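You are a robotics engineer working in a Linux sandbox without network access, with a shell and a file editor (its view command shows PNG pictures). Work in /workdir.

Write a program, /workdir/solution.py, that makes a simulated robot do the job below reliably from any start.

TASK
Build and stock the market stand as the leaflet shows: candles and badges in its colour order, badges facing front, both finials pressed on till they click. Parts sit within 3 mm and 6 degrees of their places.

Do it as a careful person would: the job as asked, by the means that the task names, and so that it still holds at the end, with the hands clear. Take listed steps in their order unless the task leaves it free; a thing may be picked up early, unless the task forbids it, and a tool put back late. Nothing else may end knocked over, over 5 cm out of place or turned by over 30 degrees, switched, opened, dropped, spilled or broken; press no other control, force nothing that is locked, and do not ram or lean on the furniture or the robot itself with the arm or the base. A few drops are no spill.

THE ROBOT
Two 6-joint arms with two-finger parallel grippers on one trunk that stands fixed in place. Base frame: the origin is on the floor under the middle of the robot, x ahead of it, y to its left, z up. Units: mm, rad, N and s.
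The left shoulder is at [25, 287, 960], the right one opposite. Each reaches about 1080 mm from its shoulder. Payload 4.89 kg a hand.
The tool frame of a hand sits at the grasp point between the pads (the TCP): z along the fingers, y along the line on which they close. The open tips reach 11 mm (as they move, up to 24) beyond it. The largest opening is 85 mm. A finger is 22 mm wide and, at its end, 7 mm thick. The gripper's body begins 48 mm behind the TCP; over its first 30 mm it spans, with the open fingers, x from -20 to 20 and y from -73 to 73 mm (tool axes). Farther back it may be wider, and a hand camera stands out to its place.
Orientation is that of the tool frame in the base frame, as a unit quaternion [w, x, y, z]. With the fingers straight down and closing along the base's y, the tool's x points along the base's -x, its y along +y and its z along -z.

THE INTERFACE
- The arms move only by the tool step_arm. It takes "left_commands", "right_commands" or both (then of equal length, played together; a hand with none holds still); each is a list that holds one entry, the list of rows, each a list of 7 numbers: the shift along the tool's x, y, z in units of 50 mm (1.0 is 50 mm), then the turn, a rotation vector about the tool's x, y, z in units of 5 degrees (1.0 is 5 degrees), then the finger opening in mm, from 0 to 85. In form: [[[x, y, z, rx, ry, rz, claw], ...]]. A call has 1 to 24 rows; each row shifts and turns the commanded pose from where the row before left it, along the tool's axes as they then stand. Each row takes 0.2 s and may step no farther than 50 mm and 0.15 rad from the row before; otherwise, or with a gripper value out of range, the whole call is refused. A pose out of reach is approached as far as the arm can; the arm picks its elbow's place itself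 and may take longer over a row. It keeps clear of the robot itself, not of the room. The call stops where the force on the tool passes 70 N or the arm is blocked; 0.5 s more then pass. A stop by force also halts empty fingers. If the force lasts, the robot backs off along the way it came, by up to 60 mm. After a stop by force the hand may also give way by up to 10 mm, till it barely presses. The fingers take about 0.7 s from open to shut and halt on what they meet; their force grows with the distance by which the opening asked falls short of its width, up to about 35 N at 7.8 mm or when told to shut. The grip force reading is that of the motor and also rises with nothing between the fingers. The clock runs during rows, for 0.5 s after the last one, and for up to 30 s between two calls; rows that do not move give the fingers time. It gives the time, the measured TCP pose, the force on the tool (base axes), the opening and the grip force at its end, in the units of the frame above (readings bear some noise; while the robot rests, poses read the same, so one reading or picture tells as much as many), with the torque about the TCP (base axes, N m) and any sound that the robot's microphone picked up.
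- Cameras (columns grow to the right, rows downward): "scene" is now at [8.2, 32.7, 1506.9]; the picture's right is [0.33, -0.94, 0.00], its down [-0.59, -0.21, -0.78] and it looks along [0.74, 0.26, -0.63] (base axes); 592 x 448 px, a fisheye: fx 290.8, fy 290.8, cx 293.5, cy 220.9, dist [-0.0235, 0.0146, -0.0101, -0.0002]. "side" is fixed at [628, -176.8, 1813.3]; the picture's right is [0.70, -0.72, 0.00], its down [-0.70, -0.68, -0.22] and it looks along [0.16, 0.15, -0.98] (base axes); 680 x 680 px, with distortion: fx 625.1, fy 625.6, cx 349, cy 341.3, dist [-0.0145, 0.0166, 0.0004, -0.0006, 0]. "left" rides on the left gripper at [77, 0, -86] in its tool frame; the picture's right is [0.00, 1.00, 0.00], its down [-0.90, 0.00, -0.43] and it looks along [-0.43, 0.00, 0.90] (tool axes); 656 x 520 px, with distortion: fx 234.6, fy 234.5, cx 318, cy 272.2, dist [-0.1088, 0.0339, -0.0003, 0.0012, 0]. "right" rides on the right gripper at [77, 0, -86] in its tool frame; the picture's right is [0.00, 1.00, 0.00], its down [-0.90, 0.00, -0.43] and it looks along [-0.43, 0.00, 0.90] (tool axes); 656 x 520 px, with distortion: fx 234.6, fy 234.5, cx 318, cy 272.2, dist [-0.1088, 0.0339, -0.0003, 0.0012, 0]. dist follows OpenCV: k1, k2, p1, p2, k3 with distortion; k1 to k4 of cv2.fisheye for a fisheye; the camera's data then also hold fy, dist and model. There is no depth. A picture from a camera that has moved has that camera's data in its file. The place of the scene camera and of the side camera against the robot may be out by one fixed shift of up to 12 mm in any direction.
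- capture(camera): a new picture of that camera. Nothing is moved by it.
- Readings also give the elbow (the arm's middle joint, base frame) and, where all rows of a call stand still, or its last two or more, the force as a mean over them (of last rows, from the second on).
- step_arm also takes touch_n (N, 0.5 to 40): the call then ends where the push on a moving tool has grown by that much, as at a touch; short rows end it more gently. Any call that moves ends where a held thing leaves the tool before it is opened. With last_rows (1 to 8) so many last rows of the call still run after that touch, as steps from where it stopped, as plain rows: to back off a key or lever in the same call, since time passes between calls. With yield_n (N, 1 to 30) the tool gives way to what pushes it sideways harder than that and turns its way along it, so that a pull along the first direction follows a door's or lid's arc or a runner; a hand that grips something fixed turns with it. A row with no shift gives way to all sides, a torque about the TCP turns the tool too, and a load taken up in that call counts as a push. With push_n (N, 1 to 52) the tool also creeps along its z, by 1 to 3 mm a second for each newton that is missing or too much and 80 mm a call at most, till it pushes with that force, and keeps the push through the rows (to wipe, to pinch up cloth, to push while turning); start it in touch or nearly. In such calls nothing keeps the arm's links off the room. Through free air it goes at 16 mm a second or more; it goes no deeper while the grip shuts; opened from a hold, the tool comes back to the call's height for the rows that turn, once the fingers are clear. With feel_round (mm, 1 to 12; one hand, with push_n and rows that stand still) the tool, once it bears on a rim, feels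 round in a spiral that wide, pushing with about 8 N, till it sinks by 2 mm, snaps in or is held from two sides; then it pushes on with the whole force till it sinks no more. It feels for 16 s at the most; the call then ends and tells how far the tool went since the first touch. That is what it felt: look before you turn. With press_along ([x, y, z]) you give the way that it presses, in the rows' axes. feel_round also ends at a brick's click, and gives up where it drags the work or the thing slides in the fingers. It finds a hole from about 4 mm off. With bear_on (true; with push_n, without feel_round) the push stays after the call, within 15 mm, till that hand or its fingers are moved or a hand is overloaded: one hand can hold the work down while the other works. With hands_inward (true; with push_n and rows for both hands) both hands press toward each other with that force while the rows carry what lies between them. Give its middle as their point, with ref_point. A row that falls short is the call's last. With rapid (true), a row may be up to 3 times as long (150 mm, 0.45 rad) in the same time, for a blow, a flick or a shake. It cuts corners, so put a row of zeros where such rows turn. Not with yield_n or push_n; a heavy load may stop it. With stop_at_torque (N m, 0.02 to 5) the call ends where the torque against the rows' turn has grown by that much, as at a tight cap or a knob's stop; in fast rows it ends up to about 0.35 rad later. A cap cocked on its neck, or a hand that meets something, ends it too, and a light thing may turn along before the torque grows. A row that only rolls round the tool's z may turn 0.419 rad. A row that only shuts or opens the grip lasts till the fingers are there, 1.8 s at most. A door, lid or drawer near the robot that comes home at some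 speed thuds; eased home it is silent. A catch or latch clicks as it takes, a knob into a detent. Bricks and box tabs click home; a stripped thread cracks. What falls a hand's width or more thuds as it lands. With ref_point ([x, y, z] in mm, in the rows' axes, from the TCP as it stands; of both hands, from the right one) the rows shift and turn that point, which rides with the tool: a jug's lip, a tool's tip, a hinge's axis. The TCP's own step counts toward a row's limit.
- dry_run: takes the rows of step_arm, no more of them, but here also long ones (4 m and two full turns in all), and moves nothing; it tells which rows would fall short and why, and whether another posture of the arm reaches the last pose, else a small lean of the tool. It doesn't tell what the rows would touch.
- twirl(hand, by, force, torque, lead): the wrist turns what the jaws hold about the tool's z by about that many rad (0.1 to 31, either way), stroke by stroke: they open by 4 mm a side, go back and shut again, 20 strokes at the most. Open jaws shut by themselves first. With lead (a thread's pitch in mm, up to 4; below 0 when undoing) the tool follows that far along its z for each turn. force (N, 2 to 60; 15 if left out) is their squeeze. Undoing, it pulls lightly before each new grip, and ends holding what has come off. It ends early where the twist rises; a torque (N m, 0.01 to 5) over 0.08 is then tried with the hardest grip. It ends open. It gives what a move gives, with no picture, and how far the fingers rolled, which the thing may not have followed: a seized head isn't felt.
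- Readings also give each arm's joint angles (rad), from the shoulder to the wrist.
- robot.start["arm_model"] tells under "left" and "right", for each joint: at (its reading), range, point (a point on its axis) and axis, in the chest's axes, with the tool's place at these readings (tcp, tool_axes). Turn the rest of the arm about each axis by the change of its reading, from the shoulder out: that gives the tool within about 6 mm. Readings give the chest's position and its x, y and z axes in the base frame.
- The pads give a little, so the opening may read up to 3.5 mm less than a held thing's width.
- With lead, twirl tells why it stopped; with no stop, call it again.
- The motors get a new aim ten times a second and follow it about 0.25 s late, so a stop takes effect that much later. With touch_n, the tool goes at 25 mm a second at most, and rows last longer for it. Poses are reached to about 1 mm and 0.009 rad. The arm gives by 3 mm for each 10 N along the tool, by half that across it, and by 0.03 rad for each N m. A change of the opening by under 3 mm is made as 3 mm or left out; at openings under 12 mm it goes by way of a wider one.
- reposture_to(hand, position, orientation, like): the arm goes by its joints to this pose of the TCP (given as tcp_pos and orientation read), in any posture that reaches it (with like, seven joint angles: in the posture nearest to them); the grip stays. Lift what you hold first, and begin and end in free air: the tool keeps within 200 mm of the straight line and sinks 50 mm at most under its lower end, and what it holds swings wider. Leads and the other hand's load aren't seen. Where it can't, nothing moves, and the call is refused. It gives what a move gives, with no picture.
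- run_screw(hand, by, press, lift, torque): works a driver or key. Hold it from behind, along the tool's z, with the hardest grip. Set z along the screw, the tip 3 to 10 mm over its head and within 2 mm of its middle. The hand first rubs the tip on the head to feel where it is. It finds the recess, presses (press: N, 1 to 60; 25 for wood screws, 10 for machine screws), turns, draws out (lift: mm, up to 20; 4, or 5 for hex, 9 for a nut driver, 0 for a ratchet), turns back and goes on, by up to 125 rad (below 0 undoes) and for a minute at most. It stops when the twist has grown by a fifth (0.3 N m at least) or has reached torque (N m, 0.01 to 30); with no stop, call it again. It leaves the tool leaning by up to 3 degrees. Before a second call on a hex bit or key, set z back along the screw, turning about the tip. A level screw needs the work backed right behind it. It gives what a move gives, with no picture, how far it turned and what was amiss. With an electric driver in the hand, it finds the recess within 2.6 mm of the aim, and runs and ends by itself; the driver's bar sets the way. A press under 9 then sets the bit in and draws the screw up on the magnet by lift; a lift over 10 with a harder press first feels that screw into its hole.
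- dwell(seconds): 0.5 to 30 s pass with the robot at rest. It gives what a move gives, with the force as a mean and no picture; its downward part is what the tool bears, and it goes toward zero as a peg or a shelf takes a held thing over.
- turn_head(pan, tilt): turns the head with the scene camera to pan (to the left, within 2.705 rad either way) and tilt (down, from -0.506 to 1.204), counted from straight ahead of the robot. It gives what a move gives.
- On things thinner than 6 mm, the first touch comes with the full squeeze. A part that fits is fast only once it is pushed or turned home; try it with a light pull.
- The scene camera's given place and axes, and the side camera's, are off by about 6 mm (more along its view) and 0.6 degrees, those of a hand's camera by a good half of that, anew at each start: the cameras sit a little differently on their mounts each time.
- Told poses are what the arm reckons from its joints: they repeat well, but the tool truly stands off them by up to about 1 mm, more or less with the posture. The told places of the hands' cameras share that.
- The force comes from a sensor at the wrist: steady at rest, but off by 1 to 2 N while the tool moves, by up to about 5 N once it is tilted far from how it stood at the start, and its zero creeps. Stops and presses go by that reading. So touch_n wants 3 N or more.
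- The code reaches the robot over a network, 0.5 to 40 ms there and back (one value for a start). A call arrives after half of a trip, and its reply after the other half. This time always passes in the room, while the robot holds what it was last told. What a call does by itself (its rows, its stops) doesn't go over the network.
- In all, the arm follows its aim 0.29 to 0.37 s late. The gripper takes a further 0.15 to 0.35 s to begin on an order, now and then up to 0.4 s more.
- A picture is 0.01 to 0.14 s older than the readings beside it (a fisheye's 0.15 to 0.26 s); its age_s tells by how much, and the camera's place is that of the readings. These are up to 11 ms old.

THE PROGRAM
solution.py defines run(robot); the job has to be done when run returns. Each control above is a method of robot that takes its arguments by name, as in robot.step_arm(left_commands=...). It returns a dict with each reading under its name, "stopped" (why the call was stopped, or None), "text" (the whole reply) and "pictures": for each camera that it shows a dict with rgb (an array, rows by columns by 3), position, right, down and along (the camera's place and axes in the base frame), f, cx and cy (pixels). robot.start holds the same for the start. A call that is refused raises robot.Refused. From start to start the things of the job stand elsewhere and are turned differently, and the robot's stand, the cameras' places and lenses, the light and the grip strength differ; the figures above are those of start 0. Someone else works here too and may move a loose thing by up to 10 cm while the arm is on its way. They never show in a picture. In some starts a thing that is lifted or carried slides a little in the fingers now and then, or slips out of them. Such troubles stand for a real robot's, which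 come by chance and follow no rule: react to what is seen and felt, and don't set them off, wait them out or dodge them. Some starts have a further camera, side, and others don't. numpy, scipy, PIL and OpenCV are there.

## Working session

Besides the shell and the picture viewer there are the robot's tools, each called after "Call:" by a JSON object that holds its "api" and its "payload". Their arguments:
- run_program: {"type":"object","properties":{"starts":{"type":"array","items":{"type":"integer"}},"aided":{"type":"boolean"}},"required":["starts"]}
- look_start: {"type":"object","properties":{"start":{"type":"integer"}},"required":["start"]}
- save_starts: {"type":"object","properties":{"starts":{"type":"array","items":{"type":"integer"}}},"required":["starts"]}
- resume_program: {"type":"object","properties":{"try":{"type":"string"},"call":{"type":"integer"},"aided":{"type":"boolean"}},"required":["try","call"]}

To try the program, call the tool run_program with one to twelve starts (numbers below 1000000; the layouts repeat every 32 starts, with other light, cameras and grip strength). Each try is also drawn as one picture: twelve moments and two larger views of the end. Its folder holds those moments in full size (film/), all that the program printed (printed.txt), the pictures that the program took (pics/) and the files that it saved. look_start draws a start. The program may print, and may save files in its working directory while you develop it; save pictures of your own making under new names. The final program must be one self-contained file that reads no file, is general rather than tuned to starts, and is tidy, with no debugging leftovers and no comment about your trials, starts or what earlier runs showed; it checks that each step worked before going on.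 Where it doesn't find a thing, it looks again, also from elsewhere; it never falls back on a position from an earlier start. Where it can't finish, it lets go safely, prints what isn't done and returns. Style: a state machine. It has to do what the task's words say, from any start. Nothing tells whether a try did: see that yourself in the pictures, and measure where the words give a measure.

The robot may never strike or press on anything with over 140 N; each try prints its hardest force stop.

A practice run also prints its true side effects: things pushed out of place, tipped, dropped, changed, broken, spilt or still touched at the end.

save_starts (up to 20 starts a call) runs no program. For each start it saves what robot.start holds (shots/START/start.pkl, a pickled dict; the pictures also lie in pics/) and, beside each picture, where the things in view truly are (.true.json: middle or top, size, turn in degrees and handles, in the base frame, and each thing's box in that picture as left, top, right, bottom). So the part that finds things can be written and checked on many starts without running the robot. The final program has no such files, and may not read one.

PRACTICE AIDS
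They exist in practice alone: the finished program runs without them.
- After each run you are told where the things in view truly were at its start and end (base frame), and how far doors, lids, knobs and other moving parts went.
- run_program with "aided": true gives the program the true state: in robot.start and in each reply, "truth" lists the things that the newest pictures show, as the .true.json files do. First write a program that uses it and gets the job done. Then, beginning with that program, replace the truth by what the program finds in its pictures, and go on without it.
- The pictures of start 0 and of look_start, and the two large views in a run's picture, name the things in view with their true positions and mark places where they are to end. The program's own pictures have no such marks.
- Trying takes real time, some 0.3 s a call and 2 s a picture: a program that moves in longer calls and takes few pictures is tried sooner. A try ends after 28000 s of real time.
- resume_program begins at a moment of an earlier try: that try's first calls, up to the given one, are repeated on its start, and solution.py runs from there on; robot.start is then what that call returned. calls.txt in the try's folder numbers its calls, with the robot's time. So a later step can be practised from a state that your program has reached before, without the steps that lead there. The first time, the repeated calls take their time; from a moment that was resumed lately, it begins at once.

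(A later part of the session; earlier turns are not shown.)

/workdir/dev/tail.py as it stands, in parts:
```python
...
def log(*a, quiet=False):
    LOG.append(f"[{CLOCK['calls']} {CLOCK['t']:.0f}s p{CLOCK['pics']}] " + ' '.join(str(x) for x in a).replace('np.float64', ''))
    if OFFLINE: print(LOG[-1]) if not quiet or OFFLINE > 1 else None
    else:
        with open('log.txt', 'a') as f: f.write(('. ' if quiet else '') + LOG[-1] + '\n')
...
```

View /workdir/v/a.png

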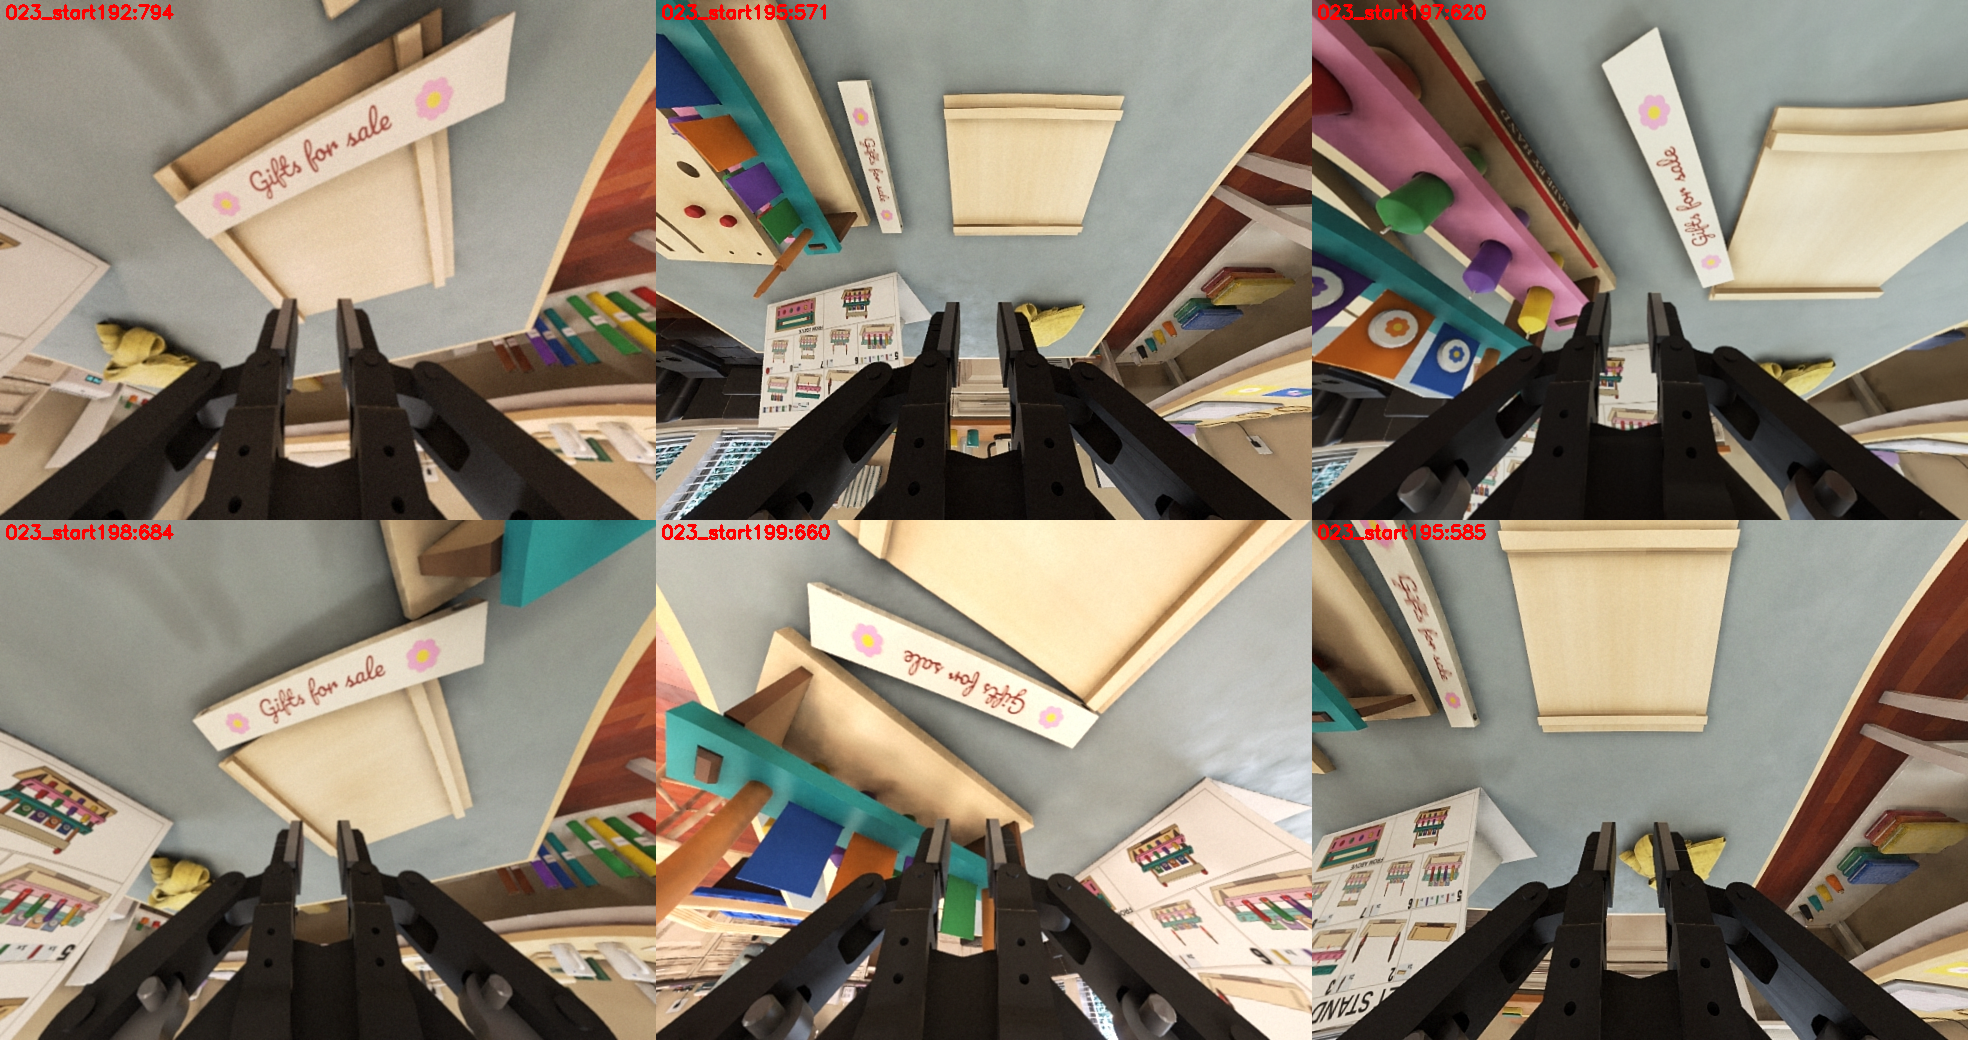

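```bash
cd /workdir && cat > /tmp/sl.py <<'EOF'
import glob,re,collections
n=0
for f in sorted(glob.glob('/workdir/runs/*/log.txt')):
    run=f.split('/')[-2]
    if run[:3] in('020','021','022'): continue
    cur=None; k=0; drop=False; n+=1; out=[]
    for l in open(f,errors='ignore'):
        m=re.match(r'(\. )?\[(\d+) (\d+)s p\d+\] (.*)',l)
        if not m: continue
        t=m.group(4)
        if t.startswith('== '):
            name=' '.join(t.split()[1:3]); again=name==cur and drop; cur=name; drop=False
        if t.startswith('grasp'): k+=1; tg=int(m.group(3))
        if 'DROP ' in t or 'TROUBLE' in t: drop=True
        if 'slipped' in t: out.append(f"{cur}{'*' if again else ''}#{k}+{int(m.group(3))-tg}s@{t.split()[1]}")
    if out: print(run,' '.join(out)[:170])
print(n)
EOF
python /tmp/sl.py
```

```text
011_start117 pink candle#4+3s@bring
013_start132 red finial#18+5s@bring
013_start133 pink candle#4+4s@bring red finial*#19+4s@bring
013_start141 green badge#9+3s@bring
014_start145 orange badge*#10+4s@set_down green badge*#21+2s@lift
014_start147 green badge*#10+1s@lift green badge#12+6s@show
015_start153 green badge*#17+19s@bring
015_start154 green badge#20+18s@bring
015_start155 purple badge#24+6s@show
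015_start156 blue badge*#8+6s@set_down blue badge*#11+5s@show green badge#23+5s@show green badge*#24+5s@set_down
015_start157 amber post*#28+6s@bring
017_start160 purple badge#15+5s@bring green badge#20+3s@bring
017_start163 blue badge*#8+6s@set_down
017_start165 green badge#16+47s@insert
017_start167 purple badge*#12+11s@set_down
018_start172 pink candle#4+3s@bring
018_start179 pink candle#3+2s@lift
019_start181 teal badge#5+3s@bring
019_start188 brown side#4+7s@bring amber post#15+6s@bring
019_start190 teal badge#5+3s@bring purple badge#9+4s@bring
023_start198 pink candle#4+4s@bring teal badge#6+3s@bring
107
```

```bash
cd /workdir && cat build.sh && ./build.sh final && wc solution.py && awk 'length>120' solution.py | head && python /tmp/fake.py | tail -2; wc src/*.py
```

```text
#!/bin/bash
# build.sh [final | RUN CALL]
cd /workdir
if [ "$1" = final ]; then cat src/*.py | grep -v '#dev$' > solution.py
else cat src/*.py dev/tail.py > solution.py
  [ -n "$1" ] && sed -i "s/^RESUME = None/RESUME = ('$1', $2)/" solution.py
fi
python -m py_compile solution.py
  2392  15091 119360 solution.py
[0 0s p0] inspect [(1.0, 1), (1.0, 1), (1.0, 1), (1.0, 1), (1.0, 1), (1.0, 1), (1.0, 1), (1.0, 1), (1.0, 1), (1.0, 1), (1.0, 1), (1.0, 1), (1.0, 1), (1.0, 1), (1.0, 1), (1.0, 1), (1.0, 1)]
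The stand is built and stocked.
    85    214   1893 src/a_geom.py
   307   1986  14423 src/b_shapes.py
   341   2101  16678 src/c_fit.py
   339   2504  19237 src/d_find.py
   175    992   8300 src/e_arm.py
   442   3395  24560 src/f_plan.py
   736   4235  38089 src/g_job.py
  2425  15427 123180 total
```

Call:
{"api": "run_program", "payload": {"starts": [200,201,202,203,204,205,206,207,208,209,210,211]}}

```text
start 200: the program ran to its end; ended at 785 s after 571 calls; force stops 0; side effects: none; picture: runs/024_start200/film.png
truly, at the start (base frame, mm): stall stand base middle [857.0, -38.0, 750.0], turned -167.0 degrees; stepped side middle [950.0, -340.0, 794.0], turned -90.0 degrees; stepped side middle [950.0, -395.0, 794.0], turned -90.0 degrees; badge shelf middle [828.0, 252.0, 762.0], turned -13.0 degrees; candle shelf middle [848.0, 339.0, 762.0], turned -13.0 degrees; badge card middle [757.0, -276.0, 772.0], turned -90.0 degrees; badge card middle [757.0, -392.0, 772.0], turned -90.0 degrees; badge card middle [757.0, -218.0, 772.0], turned -90.0 degrees; badge card middle [757.0, -334.0, 772.0], turned -90.0 degrees; stall candle middle [825.0, -334.0, 786.0], turned -90.0 degrees; stall candle middle [825.0, -218.0, 786.0], turned -90.0 degrees; stall candle middle [825.0, -392.0, 786.0], turned -90.0 degrees; stall candle middle [825.0, -276.0, 786.0], turned -90.0 degrees; sign post middle [995.0, -215.0, 809.0], turned -90.0 degrees; sign post middle [995.0, -275.0, 809.0], turned -90.0 degrees; stall sign middle [812.0, 178.0, 774.0], turned -13.0 degrees
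truly, at the end (base frame, mm): stall stand base middle [735.0, -4.0, 750.0], turned -105.0 degrees; stepped side middle [768.0, 116.0, 798.0], turned -105.0 degrees; stepped side middle [704.0, -125.0, 798.0], turned -105.0 degrees; badge shelf middle [765.0, -12.0, 838.0], turned -105.0 degrees; candle shelf middle [706.0, 3.0, 802.0], turned -105.0 degrees; badge card middle [778.0, 52.0, 863.0], turned -105.0 degrees; badge card middle [767.0, 9.0, 863.0], turned -105.0 degrees; badge card middle [756.0, -33.0, 863.0], turned -105.0 degrees; badge card middle [744.0, -76.0, 863.0], turned -105.0 degrees; stall candle middle [726.0, 81.0, 802.0], turned -75.0 degrees; stall candle middle [712.0, 29.0, 802.0], turned -75.0 degrees; stall candle middle [698.0, -23.0, 802.0], turned -60.0 degrees; stall candle middle [685.0, -76.0, 802.0], turned -74.0 degrees; sign post middle [740.0, -109.0, 896.0], turned -90.0 degrees; sign post middle [791.0, 85.0, 896.0], turned -45.0 degrees; stall sign middle [765.0, -12.0, 932.0], turned -105.0 degrees
The leaflet shows the badges blue, orange, purple, green and the candles yellow, purple, green, red.
The stand is built and stocked.

start 201: the program ran to its end; ended at 850 s after 595 calls; force stops 0; side effects: none; picture: runs/024_start201/film.png
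truly, at the start (base frame, mm): stall stand base middle [722.0, 107.0, 750.0], turned 170.0 degrees; stepped side middle [889.0, -303.0, 794.0], turned -93.0 degrees; stepped side middle [887.0, -358.0, 794.0], turned -93.0 degrees; badge shelf middle [800.0, 340.0, 762.0], turned 0.0 degrees; candle shelf middle [800.0, 430.0, 762.0], turned 0.0 degrees; badge card middle [700.0, -229.0, 772.0], turned -93.0 degrees; badge card middle [694.0, -345.0, 772.0], turned -93.0 degrees; badge card middle [703.0, -171.0, 772.0], turned -93.0 degrees; badge card middle [697.0, -287.0, 772.0], turned -93.0 degrees; stall candle middle [765.0, -291.0, 786.0], turned -93.0 degrees; stall candle middle [771.0, -175.0, 786.0], turned -93.0 degrees; stall candle middle [762.0, -349.0, 786.0], turned -93.0 degrees; stall candle middle [768.0, -233.0, 786.0], turned -93.0 degrees; sign post middle [941.0, -181.0, 809.0], turned -93.0 degrees; sign post middle [938.0, -241.0, 809.0], turned -93.0 degrees; stall sign middle [793.0, 274.0, 774.0], turned -6.0 degrees
truly, at the end (base frame, mm): stall stand base middle [762.0, 48.0, 750.0], turned -101.0 degrees; stepped side middle [786.0, 171.0, 798.0], turned -101.0 degrees; stepped side middle [740.0, -74.0, 798.0], turned -101.0 degrees; badge shelf middle [792.0, 43.0, 838.0], turned -100.0 degrees; candle shelf middle [733.0, 54.0, 802.0], turned -101.0 degrees; badge card middle [800.0, 109.0, 863.0], turned -100.0 degrees; badge card middle [792.0, 65.0, 863.0], turned -100.0 degrees; badge card middle [784.0, 21.0, 863.0], turned -100.0 degrees; badge card middle [776.0, -22.0, 863.0], turned -100.0 degrees; stall candle middle [747.0, 133.0, 802.0], turned -70.0 degrees; stall candle middle [737.0, 81.0, 802.0], turned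 -71.0 degrees; stall candle middle [727.0, 29.0, 802.0], turned -81.0 degrees; stall candle middle [717.0, -26.0, 802.0], turned -71.0 degrees; sign post middle [774.0, -56.0, 896.0], turned -53.0 degrees; sign post middle [810.0, 141.0, 896.0], turned -55.0 degrees; stall sign middle [792.0, 43.0, 932.0], turned -101.0 degrees
The leaflet shows the badges blue, orange, purple, green and the candles yellow, purple, green, red.
The stand is built and stocked.

start 202: the program ran to its end; ended at 827 s after 590 calls; force stops 0; side effects: none; picture: runs/024_start202/film.png
truly, at the start (base frame, mm): stall stand base middle [787.0, 27.0, 750.0], turned 29.0 degrees; stepped side middle [900.0, -290.0, 794.0], turned -90.0 degrees; stepped side middle [900.0, -345.0, 794.0], turned -90.0 degrees; badge shelf middle [799.0, 328.0, 762.0], turned 1.0 degrees; candle shelf middle [843.0, 408.0, 762.0], turned 177.0 degrees; badge card middle [707.0, -226.0, 772.0], turned -90.0 degrees; badge card middle [707.0, -342.0, 772.0], turned -90.0 degrees; badge card middle [707.0, -168.0, 772.0], turned -90.0 degrees; badge card middle [707.0, -284.0, 772.0], turned -90.0 degrees; stall candle middle [775.0, -284.0, 786.0], turned -90.0 degrees; stall candle middle [775.0, -168.0, 786.0], turned -90.0 degrees; stall candle middle [775.0, -342.0, 786.0], turned -90.0 degrees; stall candle middle [775.0, -226.0, 786.0], turned -90.0 degrees; sign post middle [945.0, -165.0, 809.0], turned -90.0 degrees; sign post middle [945.0, -225.0, 809.0], turned -90.0 degrees; stall sign middle [801.0, 253.0, 774.0], turned 1.0 degrees
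truly, at the end (base frame, mm): stall stand base middle [747.0, 7.0, 750.0], turned 0.0 degrees; stepped side middle [623.0, 10.0, 798.0], turned -1.0 degrees; stepped side middle [873.0, 7.0, 798.0], turned -1.0 degrees; badge shelf middle [748.0, 38.0, 838.0], turned -1.0 degrees; candle shelf middle [747.0, -22.0, 802.0], turned 179.0 degrees; badge card middle [681.0, 35.0, 863.0], turned -1.0 degrees; badge card middle [725.0, 35.0, 863.0], turned -1.0 degrees; badge card middle [769.0, 34.0, 863.0], turned -1.0 degrees; badge card middle [813.0, 34.0, 863.0], turned -1.0 degrees; stall candle middle [666.0, -21.0, 802.0], turned -30.0 degrees; stall candle middle [720.0, -22.0, 802.0], turned 0.0 degrees; stall candle middle [773.0, -23.0, 802.0], turned 0.0 degrees; stall candle middle [829.0, -24.0, 802.0], turned -15.0 degrees; sign post middle [848.0, 37.0, 896.0], turned -75.0 degrees; sign post middle [647.0, 40.0, 896.0], turned -90.0 degrees; stall sign middle [748.0, 38.0, 932.0], turned -1.0 degrees
The leaflet shows the badges blue, orange, purple, green and the candles yellow, purple, green, red.
The stand is built and stocked.

start 203: the program ran to its end; ended at 771 s after 569 calls; force stops 0; side effects: none; picture: runs/024_start203/film.png
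truly, at the start (base frame, mm): stall stand base middle [815.0, 48.0, 750.0], turned -73.0 degrees; stepped side middle [900.0, -290.0, 794.0], turned -90.0 degrees; stepped side middle [900.0, -345.0, 794.0], turned -90.0 degrees; badge shelf middle [829.0, 325.0, 762.0], turned 180.0 degrees; candle shelf middle [800.0, 430.0, 762.0], turned 0.0 degrees; badge card middle [707.0, -226.0, 772.0], turned -90.0 degrees; badge card middle [707.0, -342.0, 772.0], turned -90.0 degrees; badge card middle [707.0, -168.0, 772.0], turned -90.0 degrees; badge card middle [707.0, -284.0, 772.0], turned -90.0 degrees; stall candle middle [775.0, -284.0, 786.0], turned -90.0 degrees; stall candle middle [775.0, -168.0, 786.0], turned -90.0 degrees; stall candle middle [775.0, -342.0, 786.0], turned -90.0 degrees; stall candle middle [775.0, -226.0, 786.0], turned -90.0 degrees; sign post middle [945.0, -165.0, 809.0], turned -90.0 degrees; sign post middle [945.0, -225.0, 809.0], turned -90.0 degrees; stall sign middle [800.0, 265.0, 774.0], turned 0.0 degrees
truly, at the end (base frame, mm): stall stand base middle [737.0, 51.0, 750.0], turned -53.0 degrees; stepped side middle [663.0, 151.0, 798.0], turned -53.0 degrees; stepped side middle [813.0, -49.0, 798.0], turned -53.0 degrees; badge shelf middle [762.0, 69.0, 838.0], turned 127.0 degrees; candle shelf middle [714.0, 32.0, 802.0], turned -53.0 degrees; badge card middle [719.0, 120.0, 863.0], turned -53.0 degrees; badge card middle [746.0, 84.0, 863.0], turned -53.0 degrees; badge card middle [774.0, 49.0, 863.0], turned -53.0 degrees; badge card middle [799.0, 13.0, 863.0], turned -53.0 degrees; stall candle middle [666.0, 97.0, 802.0], turned -53.0 degrees; stall candle middle [698.0, 54.0, 802.0], turned -53.0 degrees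; stall candle middle [730.0, 10.0, 802.0], turned -52.0 degrees; stall candle middle [762.0, -33.0, 802.0], turned -53.0 degrees; sign post middle [823.0, -11.0, 896.0], turned -128.0 degrees; sign post middle [702.0, 148.0, 896.0], turned -112.0 degrees; stall sign middle [763.0, 69.0, 932.0], turned -53.0 degrees
The leaflet shows the badges blue, orange, purple, green and the candles yellow, purple, green, red.
red finial: the finial is not where it was
The stand is built and stocked.

start 204: the program ran to its end; ended at 794 s after 574 calls; force stops 0; side effects: none; picture: runs/024_start204/film.png
truly, at the start (base frame, mm): stall stand base middle [771.0, 106.0, 750.0], turned -121.0 degrees; stepped side middle [900.0, -240.0, 794.0], turned -90.0 degrees; stepped side middle [900.0, -295.0, 794.0], turned -90.0 degrees; badge shelf middle [800.0, 390.0, 762.0], turned 0.0 degrees; candle shelf middle [800.0, 480.0, 762.0], turned 0.0 degrees; badge card middle [707.0, -176.0, 772.0], turned -90.0 degrees; badge card middle [707.0, -292.0, 772.0], turned -90.0 degrees; badge card middle [707.0, -118.0, 772.0], turned -90.0 degrees; badge card middle [707.0, -234.0, 772.0], turned -90.0 degrees; stall candle middle [775.0, -234.0, 786.0], turned -90.0 degrees; stall candle middle [775.0, -118.0, 786.0], turned -90.0 degrees; stall candle middle [775.0, -292.0, 786.0], turned -90.0 degrees; stall candle middle [775.0, -176.0, 786.0], turned -90.0 degrees; sign post middle [945.0, -115.0, 809.0], turned -90.0 degrees; sign post middle [945.0, -175.0, 809.0], turned -90.0 degrees; stall sign middle [693.0, 316.0, 773.0], turned 7.0 degrees
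truly, at the end (base frame, mm): stall stand base middle [681.0, 86.0, 750.0], turned -91.0 degrees; stepped side middle [680.0, -39.0, 798.0], turned -91.0 degrees; stepped side middle [682.0, 211.0, 798.0], turned -91.0 degrees; badge shelf middle [711.0, 85.0, 838.0], turned -90.0 degrees; candle shelf middle [651.0, 86.0, 802.0], turned -91.0 degrees; badge card middle [708.0, 152.0, 863.0], turned -90.0 degrees; badge card middle [707.0, 107.0, 863.0], turned -90.0 degrees; badge card middle [707.0, 63.0, 863.0], turned -90.0 degrees; badge card middle [707.0, 19.0, 863.0], turned -90.0 degrees; stall candle middle [651.0, 167.0, 802.0], turned -75.0 degrees; stall candle middle [650.0, 113.0, 802.0], turned -76.0 degrees; stall candle middle [650.0, 59.0, 802.0], turned -76.0 degrees; stall candle middle [649.0, 4.0, 802.0], turned -91.0 degrees; sign post middle [710.0, -15.0, 896.0], turned -45.0 degrees; sign post middle [712.0, 185.0, 896.0], turned -46.0 degrees; stall sign middle [711.0, 85.0, 932.0], turned -91.0 degrees
The leaflet shows the badges blue, orange, purple, green and the candles yellow, purple, green, red.
The stand is built and stocked.

start 205: the program ran to its end; ended at 797 s after 578 calls; force stops 0; side effects: none; picture: runs/024_start205/film.png
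truly, at the start (base frame, mm): stall stand base middle [791.0, 1.0, 750.0], turned -136.0 degrees; stepped side middle [900.0, -340.0, 794.0], turned -90.0 degrees; stepped side middle [900.0, -395.0, 794.0], turned -90.0 degrees; badge shelf middle [800.0, 290.0, 762.0], turned 0.0 degrees; candle shelf middle [800.0, 380.0, 762.0], turned 0.0 degrees; badge card middle [707.0, -276.0, 772.0], turned -90.0 degrees; badge card middle [707.0, -392.0, 772.0], turned -90.0 degrees; badge card middle [707.0, -218.0, 772.0], turned -90.0 degrees; badge card middle [707.0, -334.0, 772.0], turned -90.0 degrees; stall candle middle [775.0, -334.0, 786.0], turned -90.0 degrees; stall candle middle [775.0, -218.0, 786.0], turned -90.0 degrees; stall candle middle [775.0, -392.0, 786.0], turned -90.0 degrees; stall candle middle [775.0, -276.0, 786.0], turned -90.0 degrees; sign post middle [945.0, -215.0, 809.0], turned -90.0 degrees; sign post middle [945.0, -275.0, 809.0], turned -90.0 degrees; stall sign middle [800.0, 215.0, 774.0], turned 0.0 degrees
truly, at the end (base frame, mm): stall stand base middle [694.0, 0.0, 750.0], turned -96.0 degrees; stepped side middle [707.0, 124.0, 798.0], turned -96.0 degrees; stepped side middle [682.0, -125.0, 798.0], turned -96.0 degrees; badge shelf middle [725.0, -4.0, 838.0], turned -96.0 degrees; candle shelf middle [664.0, 2.0, 802.0], turned -96.0 degrees; badge card middle [728.0, 62.0, 863.0], turned -96.0 degrees; badge card middle [723.0, 18.0, 863.0], turned -96.0 degrees; badge card middle [719.0, -26.0, 863.0], turned -96.0 degrees; badge card middle [715.0, -70.0, 863.0], turned -96.0 degrees; stall candle middle [671.0, 82.0, 802.0], turned -81.0 degrees; stall candle middle [667.0, 28.0, 802.0], turned -65.0 degrees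; stall candle middle [661.0, -26.0, 802.0], turned -50.0 degrees; stall candle middle [655.0, -79.0, 802.0], turned -66.0 degrees; sign post middle [715.0, -104.0, 896.0], turned -51.0 degrees; sign post middle [735.0, 95.0, 896.0], turned -36.0 degrees; stall sign middle [725.0, -4.0, 932.0], turned -96.0 degrees
The leaflet shows the badges blue, orange, purple, green and the candles yellow, purple, green, red.
The stand is built and stocked.

start 206: the program ran to its end; ended at 846 s after 595 calls; force stops 0; side effects: none; picture: runs/024_start206/film.png
truly, at the start (base frame, mm): stall stand base middle [860.0, 88.0, 750.0], turned 7.0 degrees; stepped side middle [983.0, -295.0, 794.0], turned -90.0 degrees; stepped side middle [982.0, -350.0, 794.0], turned -90.0 degrees; badge shelf middle [889.0, 309.0, 762.0], turned -7.0 degrees; candle shelf middle [901.0, 399.0, 762.0], turned -7.0 degrees; badge card middle [790.0, -229.0, 772.0], turned -90.0 degrees; badge card middle [789.0, -345.0, 772.0], turned -90.0 degrees; badge card middle [791.0, -171.0, 772.0], turned -90.0 degrees; badge card middle [790.0, -287.0, 772.0], turned -90.0 degrees; stall candle middle [858.0, -288.0, 786.0], turned -90.0 degrees; stall candle middle [859.0, -172.0, 786.0], turned -90.0 degrees; stall candle middle [857.0, -346.0, 786.0], turned -90.0 degrees; stall candle middle [858.0, -230.0, 786.0], turned -90.0 degrees; sign post middle [1029.0, -170.0, 809.0], turned -90.0 degrees; sign post middle [1028.0, -230.0, 809.0], turned -90.0 degrees; stall sign middle [836.0, 238.0, 771.0], turned 179.0 degrees
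truly, at the end (base frame, mm): stall stand base middle [781.0, 27.0, 750.0], turned -92.0 degrees; stepped side middle [788.0, 152.0, 798.0], turned -93.0 degrees; stepped side middle [777.0, -98.0, 798.0], turned -93.0 degrees; badge shelf middle [813.0, 26.0, 838.0], turned -92.0 degrees; candle shelf middle [752.0, 28.0, 802.0], turned -92.0 degrees; badge card middle [813.0, 92.0, 863.0], turned -93.0 degrees; badge card middle [812.0, 48.0, 863.0], turned -92.0 degrees; badge card middle [808.0, 4.0, 863.0], turned -92.0 degrees; badge card middle [806.0, -40.0, 863.0], turned -92.0 degrees; stall candle middle [755.0, 109.0, 802.0], turned -77.0 degrees; stall candle middle [753.0, 55.0, 802.0], turned -62.0 degrees; stall candle middle [750.0, 1.0, 802.0], turned -77.0 degrees; stall candle middle [748.0, -53.0, 802.0], turned -76.0 degrees; sign post middle [809.0, -74.0, 896.0], turned -77.0 degrees; sign post middle [817.0, 126.0, 896.0], turned -47.0 degrees; stall sign middle [814.0, 26.0, 932.0], turned 88.0 degrees
The leaflet shows the badges blue, orange, purple, green and the candles yellow, purple, green, red.
The stand is built and stocked.

start 207: the program ran to its end; ended at 820 s after 582 calls; force stops 0; side effects: none; picture: runs/024_start207/film.png
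truly, at the start (base frame, mm): stall stand base middle [856.0, 25.0, 750.0], turned 174.0 degrees; stepped side middle [950.0, -290.0, 794.0], turned -90.0 degrees; stepped side middle [950.0, -345.0, 794.0], turned -90.0 degrees; badge shelf middle [946.0, 309.0, 762.0], turned -6.0 degrees; candle shelf middle [864.0, 421.0, 762.0], turned -9.0 degrees; badge card middle [757.0, -226.0, 772.0], turned -90.0 degrees; badge card middle [757.0, -342.0, 772.0], turned -90.0 degrees; badge card middle [757.0, -168.0, 772.0], turned -90.0 degrees; badge card middle [757.0, -284.0, 772.0], turned -90.0 degrees; stall candle middle [825.0, -284.0, 786.0], turned -90.0 degrees; stall candle middle [825.0, -168.0, 786.0], turned -90.0 degrees; stall candle middle [825.0, -342.0, 786.0], turned -90.0 degrees; stall candle middle [825.0, -226.0, 786.0], turned -90.0 degrees; sign post middle [995.0, -165.0, 809.0], turned -90.0 degrees; sign post middle [995.0, -225.0, 809.0], turned -90.0 degrees; stall sign middle [828.0, 229.0, 768.0], turned -17.0 degrees
truly, at the end (base frame, mm): stall stand base middle [754.0, 41.0, 750.0], turned -104.0 degrees; stepped side middle [784.0, 162.0, 798.0], turned -104.0 degrees; stepped side middle [725.0, -80.0, 798.0], turned -104.0 degrees; badge shelf middle [784.0, 34.0, 838.0], turned -104.0 degrees; candle shelf middle [725.0, 48.0, 802.0], turned -104.0 degrees; badge card middle [796.0, 98.0, 863.0], turned -104.0 degrees; badge card middle [785.0, 55.0, 863.0], turned -104.0 degrees; badge card middle [775.0, 13.0, 863.0], turned -104.0 degrees; badge card middle [764.0, -30.0, 863.0], turned -104.0 degrees; stall candle middle [744.0, 127.0, 802.0], turned -94.0 degrees; stall candle middle [730.0, 74.0, 802.0], turned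 -89.0 degrees; stall candle middle [717.0, 21.0, 802.0], turned -73.0 degrees; stall candle middle [705.0, -32.0, 803.0], turned -74.0 degrees; sign post middle [760.0, -64.0, 896.0], turned -74.0 degrees; sign post middle [808.0, 131.0, 896.0], turned -58.0 degrees; stall sign middle [785.0, 34.0, 932.0], turned -104.0 degrees
The leaflet shows the badges blue, orange, purple, green and the candles yellow, purple, green, red.
The stand is built and stocked.

start 208: the program ran to its end; ended at 906 s after 652 calls; force stops 0; side effects: none; picture: runs/024_start208/film.png
truly, at the start (base frame, mm): stall stand base middle [822.0, 106.0, 750.0], turned 178.0 degrees; stepped side middle [950.0, -190.0, 794.0], turned -90.0 degrees; stepped side middle [950.0, -245.0, 794.0], turned -90.0 degrees; badge shelf middle [850.0, 440.0, 762.0], turned 0.0 degrees; candle shelf middle [793.0, 538.0, 762.0], turned -177.0 degrees; badge card middle [757.0, -126.0, 772.0], turned -90.0 degrees; badge card middle [757.0, -242.0, 772.0], turned -90.0 degrees; badge card middle [757.0, -68.0, 772.0], turned -90.0 degrees; badge card middle [757.0, -184.0, 772.0], turned -90.0 degrees; stall candle middle [825.0, -184.0, 786.0], turned -90.0 degrees; stall candle middle [825.0, -68.0, 786.0], turned -90.0 degrees; stall candle middle [825.0, -242.0, 786.0], turned -90.0 degrees; stall candle middle [825.0, -126.0, 786.0], turned -90.0 degrees; sign post middle [995.0, -65.0, 809.0], turned -90.0 degrees; sign post middle [995.0, -125.0, 809.0], turned -90.0 degrees; stall sign middle [850.0, 365.0, 774.0], turned 0.0 degrees
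truly, at the end (base frame, mm): stall stand base middle [740.0, 131.0, 750.0], turned -79.0 degrees; stepped side middle [764.0, 8.0, 798.0], turned -79.0 degrees; stepped side middle [717.0, 254.0, 798.0], turned -79.0 degrees; badge shelf middle [770.0, 136.0, 838.0], turned -79.0 degrees; candle shelf middle [710.0, 125.0, 802.0], turned 101.0 degrees; badge card middle [754.0, 201.0, 863.0], turned -79.0 degrees; badge card middle [762.0, 156.0, 863.0], turned -79.0 degrees; badge card middle [771.0, 113.0, 863.0], turned -79.0 degrees; badge card middle [779.0, 70.0, 863.0], turned -79.0 degrees; stall candle middle [695.0, 204.0, 802.0], turned -65.0 degrees; stall candle middle [704.0, 151.0, 802.0], turned -64.0 degrees; stall candle middle [714.0, 98.0, 802.0], turned -64.0 degrees; stall candle middle [725.0, 45.0, 802.0], turned -78.0 degrees; sign post middle [789.0, 38.0, 896.0], turned -78.0 degrees; sign post middle [751.0, 234.0, 896.0], turned -49.0 degrees; stall sign middle [771.0, 136.0, 932.0], turned -79.0 degrees
The leaflet shows the badges blue, orange, purple, green and the candles yellow, purple, green, red.
brown side: the side is not where it was
yellow candle: the part did not stay in its seat
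The stand is built and stocked.

start 209: the program ran to its end; ended at 796 s after 572 calls; force stops 0; side effects: none; picture: runs/024_start209/film.png
truly, at the start (base frame, mm): stall stand base middle [772.0, -7.0, 750.0], turned -12.0 degrees; stepped side middle [900.0, -347.0, 794.0], turned -91.0 degrees; stepped side middle [899.0, -402.0, 794.0], turned -91.0 degrees; badge shelf middle [775.0, 255.0, 762.0], turned -24.0 degrees; candle shelf middle [812.0, 337.0, 762.0], turned -24.0 degrees; badge card middle [710.0, -279.0, 772.0], turned -91.0 degrees; badge card middle [707.0, -395.0, 772.0], turned -91.0 degrees; badge card middle [711.0, -221.0, 772.0], turned -91.0 degrees; badge card middle [708.0, -337.0, 772.0], turned -91.0 degrees; stall candle middle [776.0, -338.0, 786.0], turned -91.0 degrees; stall candle middle [779.0, -222.0, 786.0], turned -91.0 degrees; stall candle middle [774.0, -396.0, 786.0], turned -91.0 degrees; stall candle middle [777.0, -280.0, 786.0], turned -91.0 degrees; sign post middle [949.0, -224.0, 809.0], turned -91.0 degrees; sign post middle [947.0, -284.0, 809.0], turned -91.0 degrees; stall sign middle [744.0, 187.0, 774.0], turned -24.0 degrees
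truly, at the end (base frame, mm): stall stand base middle [773.0, -7.0, 750.0], turned -12.0 degrees; stepped side middle [650.0, 19.0, 798.0], turned -12.0 degrees; stepped side middle [895.0, -32.0, 798.0], turned -12.0 degrees; badge shelf middle [779.0, 23.0, 838.0], turned -12.0 degrees; candle shelf middle [767.0, -36.0, 802.0], turned -12.0 degrees; badge card middle [714.0, 33.0, 863.0], turned -12.0 degrees; badge card middle [756.0, 24.0, 863.0], turned -12.0 degrees; badge card middle [799.0, 15.0, 863.0], turned -12.0 degrees; badge card middle [843.0, 7.0, 863.0], turned -12.0 degrees; stall candle middle [687.0, -20.0, 802.0], turned -20.0 degrees; stall candle middle [740.0, -30.0, 802.0], turned -2.0 degrees; stall candle middle [793.0, -42.0, 802.0], turned 3.0 degrees; stall candle middle [846.0, -52.0, 802.0], turned -27.0 degrees; sign post middle [877.0, 2.0, 896.0], turned -86.0 degrees; sign post middle [681.0, 44.0, 896.0], turned -87.0 degrees; stall sign middle [779.0, 23.0, 932.0], turned -12.0 degrees
The leaflet shows the badges blue, orange, purple, green and the candles yellow, purple, green, red.
The stand is built and stocked.

start 210: the program ran to its end; ended at 783 s after 551 calls; force stops 0; side effects: none; picture: runs/024_start210/film.png
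truly, at the start (base frame, mm): stall stand base middle [851.0, 19.0, 750.0], turned 141.0 degrees; stepped side middle [950.0, -340.0, 794.0], turned -90.0 degrees; stepped side middle [950.0, -395.0, 794.0], turned -90.0 degrees; badge shelf middle [850.0, 290.0, 762.0], turned 0.0 degrees; candle shelf middle [850.0, 380.0, 762.0], turned 0.0 degrees; badge card middle [757.0, -276.0, 772.0], turned -90.0 degrees; badge card middle [757.0, -392.0, 772.0], turned -90.0 degrees; badge card middle [757.0, -218.0, 772.0], turned -90.0 degrees; badge card middle [757.0, -334.0, 772.0], turned -90.0 degrees; stall candle middle [825.0, -334.0, 786.0], turned -90.0 degrees; stall candle middle [825.0, -218.0, 786.0], turned -90.0 degrees; stall candle middle [825.0, -392.0, 786.0], turned -90.0 degrees; stall candle middle [825.0, -276.0, 786.0], turned -90.0 degrees; sign post middle [995.0, -215.0, 809.0], turned -90.0 degrees; sign post middle [995.0, -275.0, 809.0], turned -90.0 degrees; stall sign middle [769.0, 222.0, 774.0], turned -173.0 degrees
truly, at the end (base frame, mm): stall stand base middle [788.0, -2.0, 750.0], turned -108.0 degrees; stepped side middle [827.0, 117.0, 798.0], turned -108.0 degrees; stepped side middle [751.0, -121.0, 798.0], turned -108.0 degrees; badge shelf middle [818.0, -11.0, 838.0], turned -108.0 degrees; candle shelf middle [760.0, 7.0, 802.0], turned -108.0 degrees; badge card middle [834.0, 52.0, 863.0], turned -108.0 degrees; badge card middle [820.0, 11.0, 863.0], turned -108.0 degrees; badge card middle [807.0, -31.0, 863.0], turned -108.0 degrees; badge card middle [794.0, -73.0, 863.0], turned -108.0 degrees; stall candle middle [784.0, 84.0, 802.0], turned -78.0 degrees; stall candle middle [767.0, 32.0, 802.0], turned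 -77.0 degrees; stall candle middle [751.0, -19.0, 802.0], turned -63.0 degrees; stall candle middle [734.0, -71.0, 802.0], turned -77.0 degrees; sign post middle [787.0, -106.0, 896.0], turned -78.0 degrees; sign post middle [848.0, 84.0, 896.0], turned -63.0 degrees; stall sign middle [818.0, -11.0, 932.0], turned -108.0 degrees
The leaflet shows the badges blue, orange, purple, green and the candles yellow, purple, green, red.
The stand is built and stocked.

start 211: the program ran to its end; ended at 822 s after 610 calls; force stops 0; side effects: none; picture: runs/024_start211/film.png
truly, at the start (base frame, mm): stall stand base middle [781.0, -75.0, 750.0], turned -162.0 degrees; stepped side middle [900.0, -390.0, 794.0], turned -90.0 degrees; stepped side middle [900.0, -445.0, 794.0], turned -90.0 degrees; badge shelf middle [801.0, 201.0, 762.0], turned -7.0 degrees; candle shelf middle [813.0, 290.0, 762.0], turned -7.0 degrees; badge card middle [707.0, -326.0, 772.0], turned -90.0 degrees; badge card middle [707.0, -442.0, 772.0], turned -90.0 degrees; badge card middle [707.0, -268.0, 772.0], turned -90.0 degrees; badge card middle [707.0, -384.0, 772.0], turned -90.0 degrees; stall candle middle [775.0, -384.0, 786.0], turned -90.0 degrees; stall candle middle [775.0, -268.0, 786.0], turned -90.0 degrees; stall candle middle [775.0, -442.0, 786.0], turned -90.0 degrees; stall candle middle [775.0, -326.0, 786.0], turned -90.0 degrees; sign post middle [945.0, -265.0, 809.0], turned -90.0 degrees; sign post middle [945.0, -325.0, 809.0], turned -90.0 degrees; stall sign middle [792.0, 127.0, 774.0], turned -7.0 degrees
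truly, at the end (base frame, mm): stall stand base middle [752.0, -116.0, 750.0], turned -161.0 degrees; stepped side middle [871.0, -76.0, 798.0], turned -161.0 degrees; stepped side middle [634.0, -157.0, 798.0], turned -161.0 degrees; badge shelf middle [762.0, -145.0, 838.0], turned 19.0 degrees; candle shelf middle [743.0, -88.0, 802.0], turned 19.0 degrees; badge card middle [824.0, -122.0, 863.0], turned -161.0 degrees; badge card middle [782.0, -136.0, 863.0], turned -161.0 degrees; badge card middle [740.0, -149.0, 863.0], turned -161.0 degrees; badge card middle [698.0, -164.0, 863.0], turned -161.0 degrees; stall candle middle [819.0, -61.0, 802.0], turned -146.0 degrees; stall candle middle [767.0, -79.0, 802.0], turned -132.0 degrees; stall candle middle [716.0, -96.0, 802.0], turned -116.0 degrees; stall candle middle [666.0, -113.0, 802.0], turned -132.0 degrees; sign post middle [857.0, -113.0, 896.0], turned -56.0 degrees; sign post middle [667.0, -178.0, 896.0], turned -86.0 degrees; stall sign middle [762.0, -145.0, 932.0], turned 19.0 degrees
The leaflet shows the badges blue, orange, purple, green and the candles yellow, purple, green, red.
at the start: the base is not where it was
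The stand is built and stocked.
```

```bash
cd /workdir && ls runs/024_start208 runs/024_start208/film && ls dev && cp solution.py /tmp/final_024.py && cp solution.py dev/final_024.py && for s in runs/024_*; do echo $s $(grep -ci click $s/calls.txt); done; head -5 runs/024_start208/calls.txt
```

```text
runs/024_start208:
calls.txt
film
film.png
pics
printed.txt
solution.py

runs/024_start208/film:
00_0s.png
01_35s.png
02_75s.png
03_112s.png
04_163s.png
05_231s.png
06_287s.png
07_397s.png
08_552s.png
09_725s.png
10_806s.png
11_906s.png
a_geom.py
b_shapes.py
c_fit.py
calls.py
cases.py
col.py
dl.py
dl.sh
ed.py
ins.py
leaf0.py
leafs.py
lf
lf.py
lg.sh
lib.py
m2.py
meas.py
mont.py
ov.py
pic.py
rect.py
replay.py
sheet2.py
src_016
st
st.py
stat.py
states.py
t_all.py
t_cover.py
t_find.py
t_free.py
t_lay.py
t_leaf.py
t_mask.py
t_plan.py
t_prof.py
t_read.py
t_sign.py
t_slide.py
t_tray.py
tail.py
x1.py
x2.py
x3.py
x4.py
xlib.py
runs/024_start200 0
runs/024_start201 0
runs/024_start202 0
runs/024_start203 0
runs/024_start204 0
runs/024_start205 0
runs/024_start206 0
runs/024_start207 0
runs/024_start208 0
runs/024_start209 0
runs/024_start210 0
runs/024_start211 0
1 1.4 s step_arm
2 3.0 s step_arm
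3 4.8 s step_arm
4 5.6 s step_arm
5 5.6 s capture
```

View /workdir/runs/024_start208/film.png

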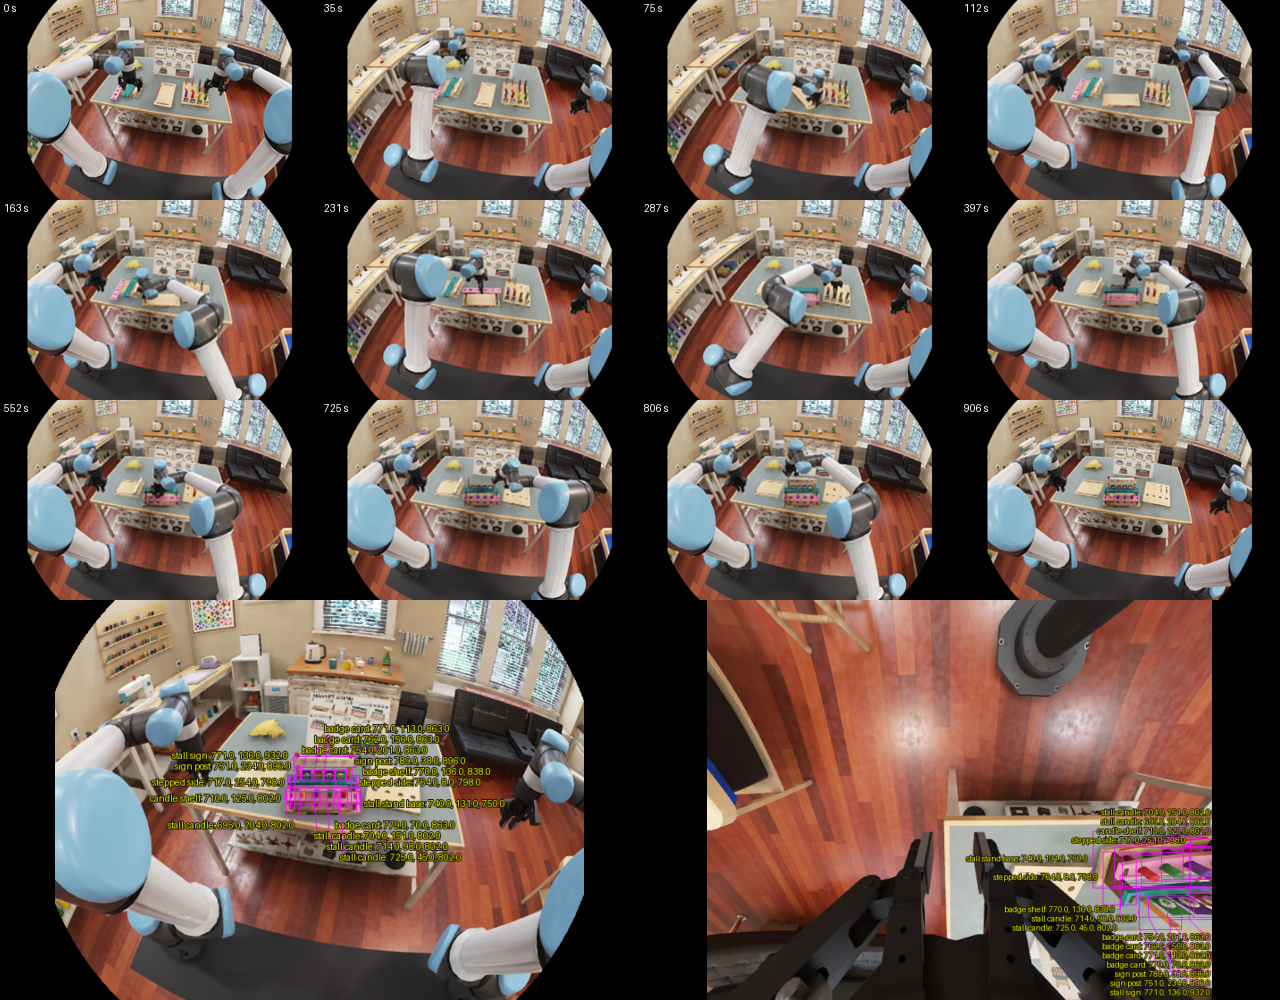

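```bash
cd /workdir && cat dev/meas.py | head -40; cat runs/024_start208/printed.txt; ls runs/024_start208/pics | tail -8; grep -n "SEAT\|seat" src/b_shapes.py | head -30
```

```text
import pickle,sys
for f in ('a_geom','b_shapes','c_fit'): exec(open(f'/workdir/dev/{f}.py').read())
np.set_printoptions(suppress=True,precision=2,linewidth=200)
th=np.arcsin(0.43)
MOUNT=pose((76.5,0,-86),np.array([[0,1,0],[-np.cos(th),0,-np.sin(th)],[-np.sin(th),0,np.cos(th)]]).T)
class H:
    def __init__(s): s.lens=np.zeros(9); s.gripper_in_camera=inverse(MOUNT)
class Th:
    holder=None
    def __init__(s,name,colour,mk,par,T): s.name=name;s.colour=colour;s.mk=mk;s.par=dict(par);s.pose=T;s.build()
    def build(s): s.shape=s.mk(**s.par).done()
    def pose_in(s,v): return s.pose
def base(W,sx,sl,sw,rl,r0,r1,H=20):
    s=Shape().block((-150,-W,0),(150,W,H))
    for x in (-sx,sx): s.slot(x,0,sw,sl,5,H)
    s.edge((-rl,-r0,H+.3),(rl,-r0,H+.3),(EZ,-EY,7),(EZ,EY,10),PAINT)
    for x in (-1,1): s.edge((x*rl,-r0,H+.3),(x*rl,-r1,H+.3),(EZ,-x*EX,7),(EZ,x*EX,10),PAINT,2)
    return s
def shelf(mx,ml,mw):
    s=Shape().block((-140,-27,0),(140,27,12))
    for x in (-mx,mx): s.slot(x,0,mw,ml,0,12)
    return s
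def teal(mx,ml,mw,px,pr,pitch,bl,bw,by):
    s=shelf(mx,ml,mw)
    for x in (-px,px): s.bore(x,0,pr,0,12)
    for i in (-1.5,-.5,.5,1.5): s.slot(i*pitch,by,bl,bw,0,12)
    return s
def pink(mx,ml,mw,pitch,r):
    s=shelf(mx,ml,mw)
    for i in (-1.5,-.5,.5,1.5): s.bore(i*pitch,0,r,0,12)
    return s
def sign(px,r):
    s=Shape().block((-112,-8,0),(112,8,36))
    for x in (-px,px): s.bore(x,0,r,0,36)
    return s
def side(h1,h2,t1,t2,tw,ty,ys,yw):
    o=[(-yw,15),(yw,15),(yw,h2),(ty+tw,h2),(ty+tw,t2),(ty-tw,t2),(ty-tw,h2),(ys,h2),(ys,h1),(-ty+tw,h1),(-ty+tw,t1),(-ty-tw,t1),(-ty-tw,h1),(-yw,h1)]
    s=Shape().prism(o,-4.5,4.5,(EY,EZ,EX),step=3)
    return s.box((-4.5,-60,15),(4.5,60,h1)).box((-4.5,0,15),(4.5,60,h2)).box((-4.5,ty-tw,15),(4.5,ty+tw,t2)).box((-4.5,-ty-tw,15),(4.5,-ty+tw,t1))
def badge(t,h,w): return Shape().block((-w,-t,0),(w,t,h),3)
The leaflet shows the badges blue, orange, purple, green and the candles yellow, purple, green, red.
brown side: the side is not where it was
yellow candle: the part did not stay in its seat
The stand is built and stocked.
694_left.json
694_left.png
698_left.json
698_left.png
701_left.json
701_left.png
703_left.json
703_left.png
265:IN_SEAT = (0.4, 0.4, 0.3, 0.4, 0.3, 0.2)
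273:    in a seat or in the fingers has a home there, from which it strays only by its play.
302:    def seat(self, T, parent):
304:        self.lay(inverse(parent.world()) @ T, WOBBLY if self.kind == "badge" else IN_SEAT)
```

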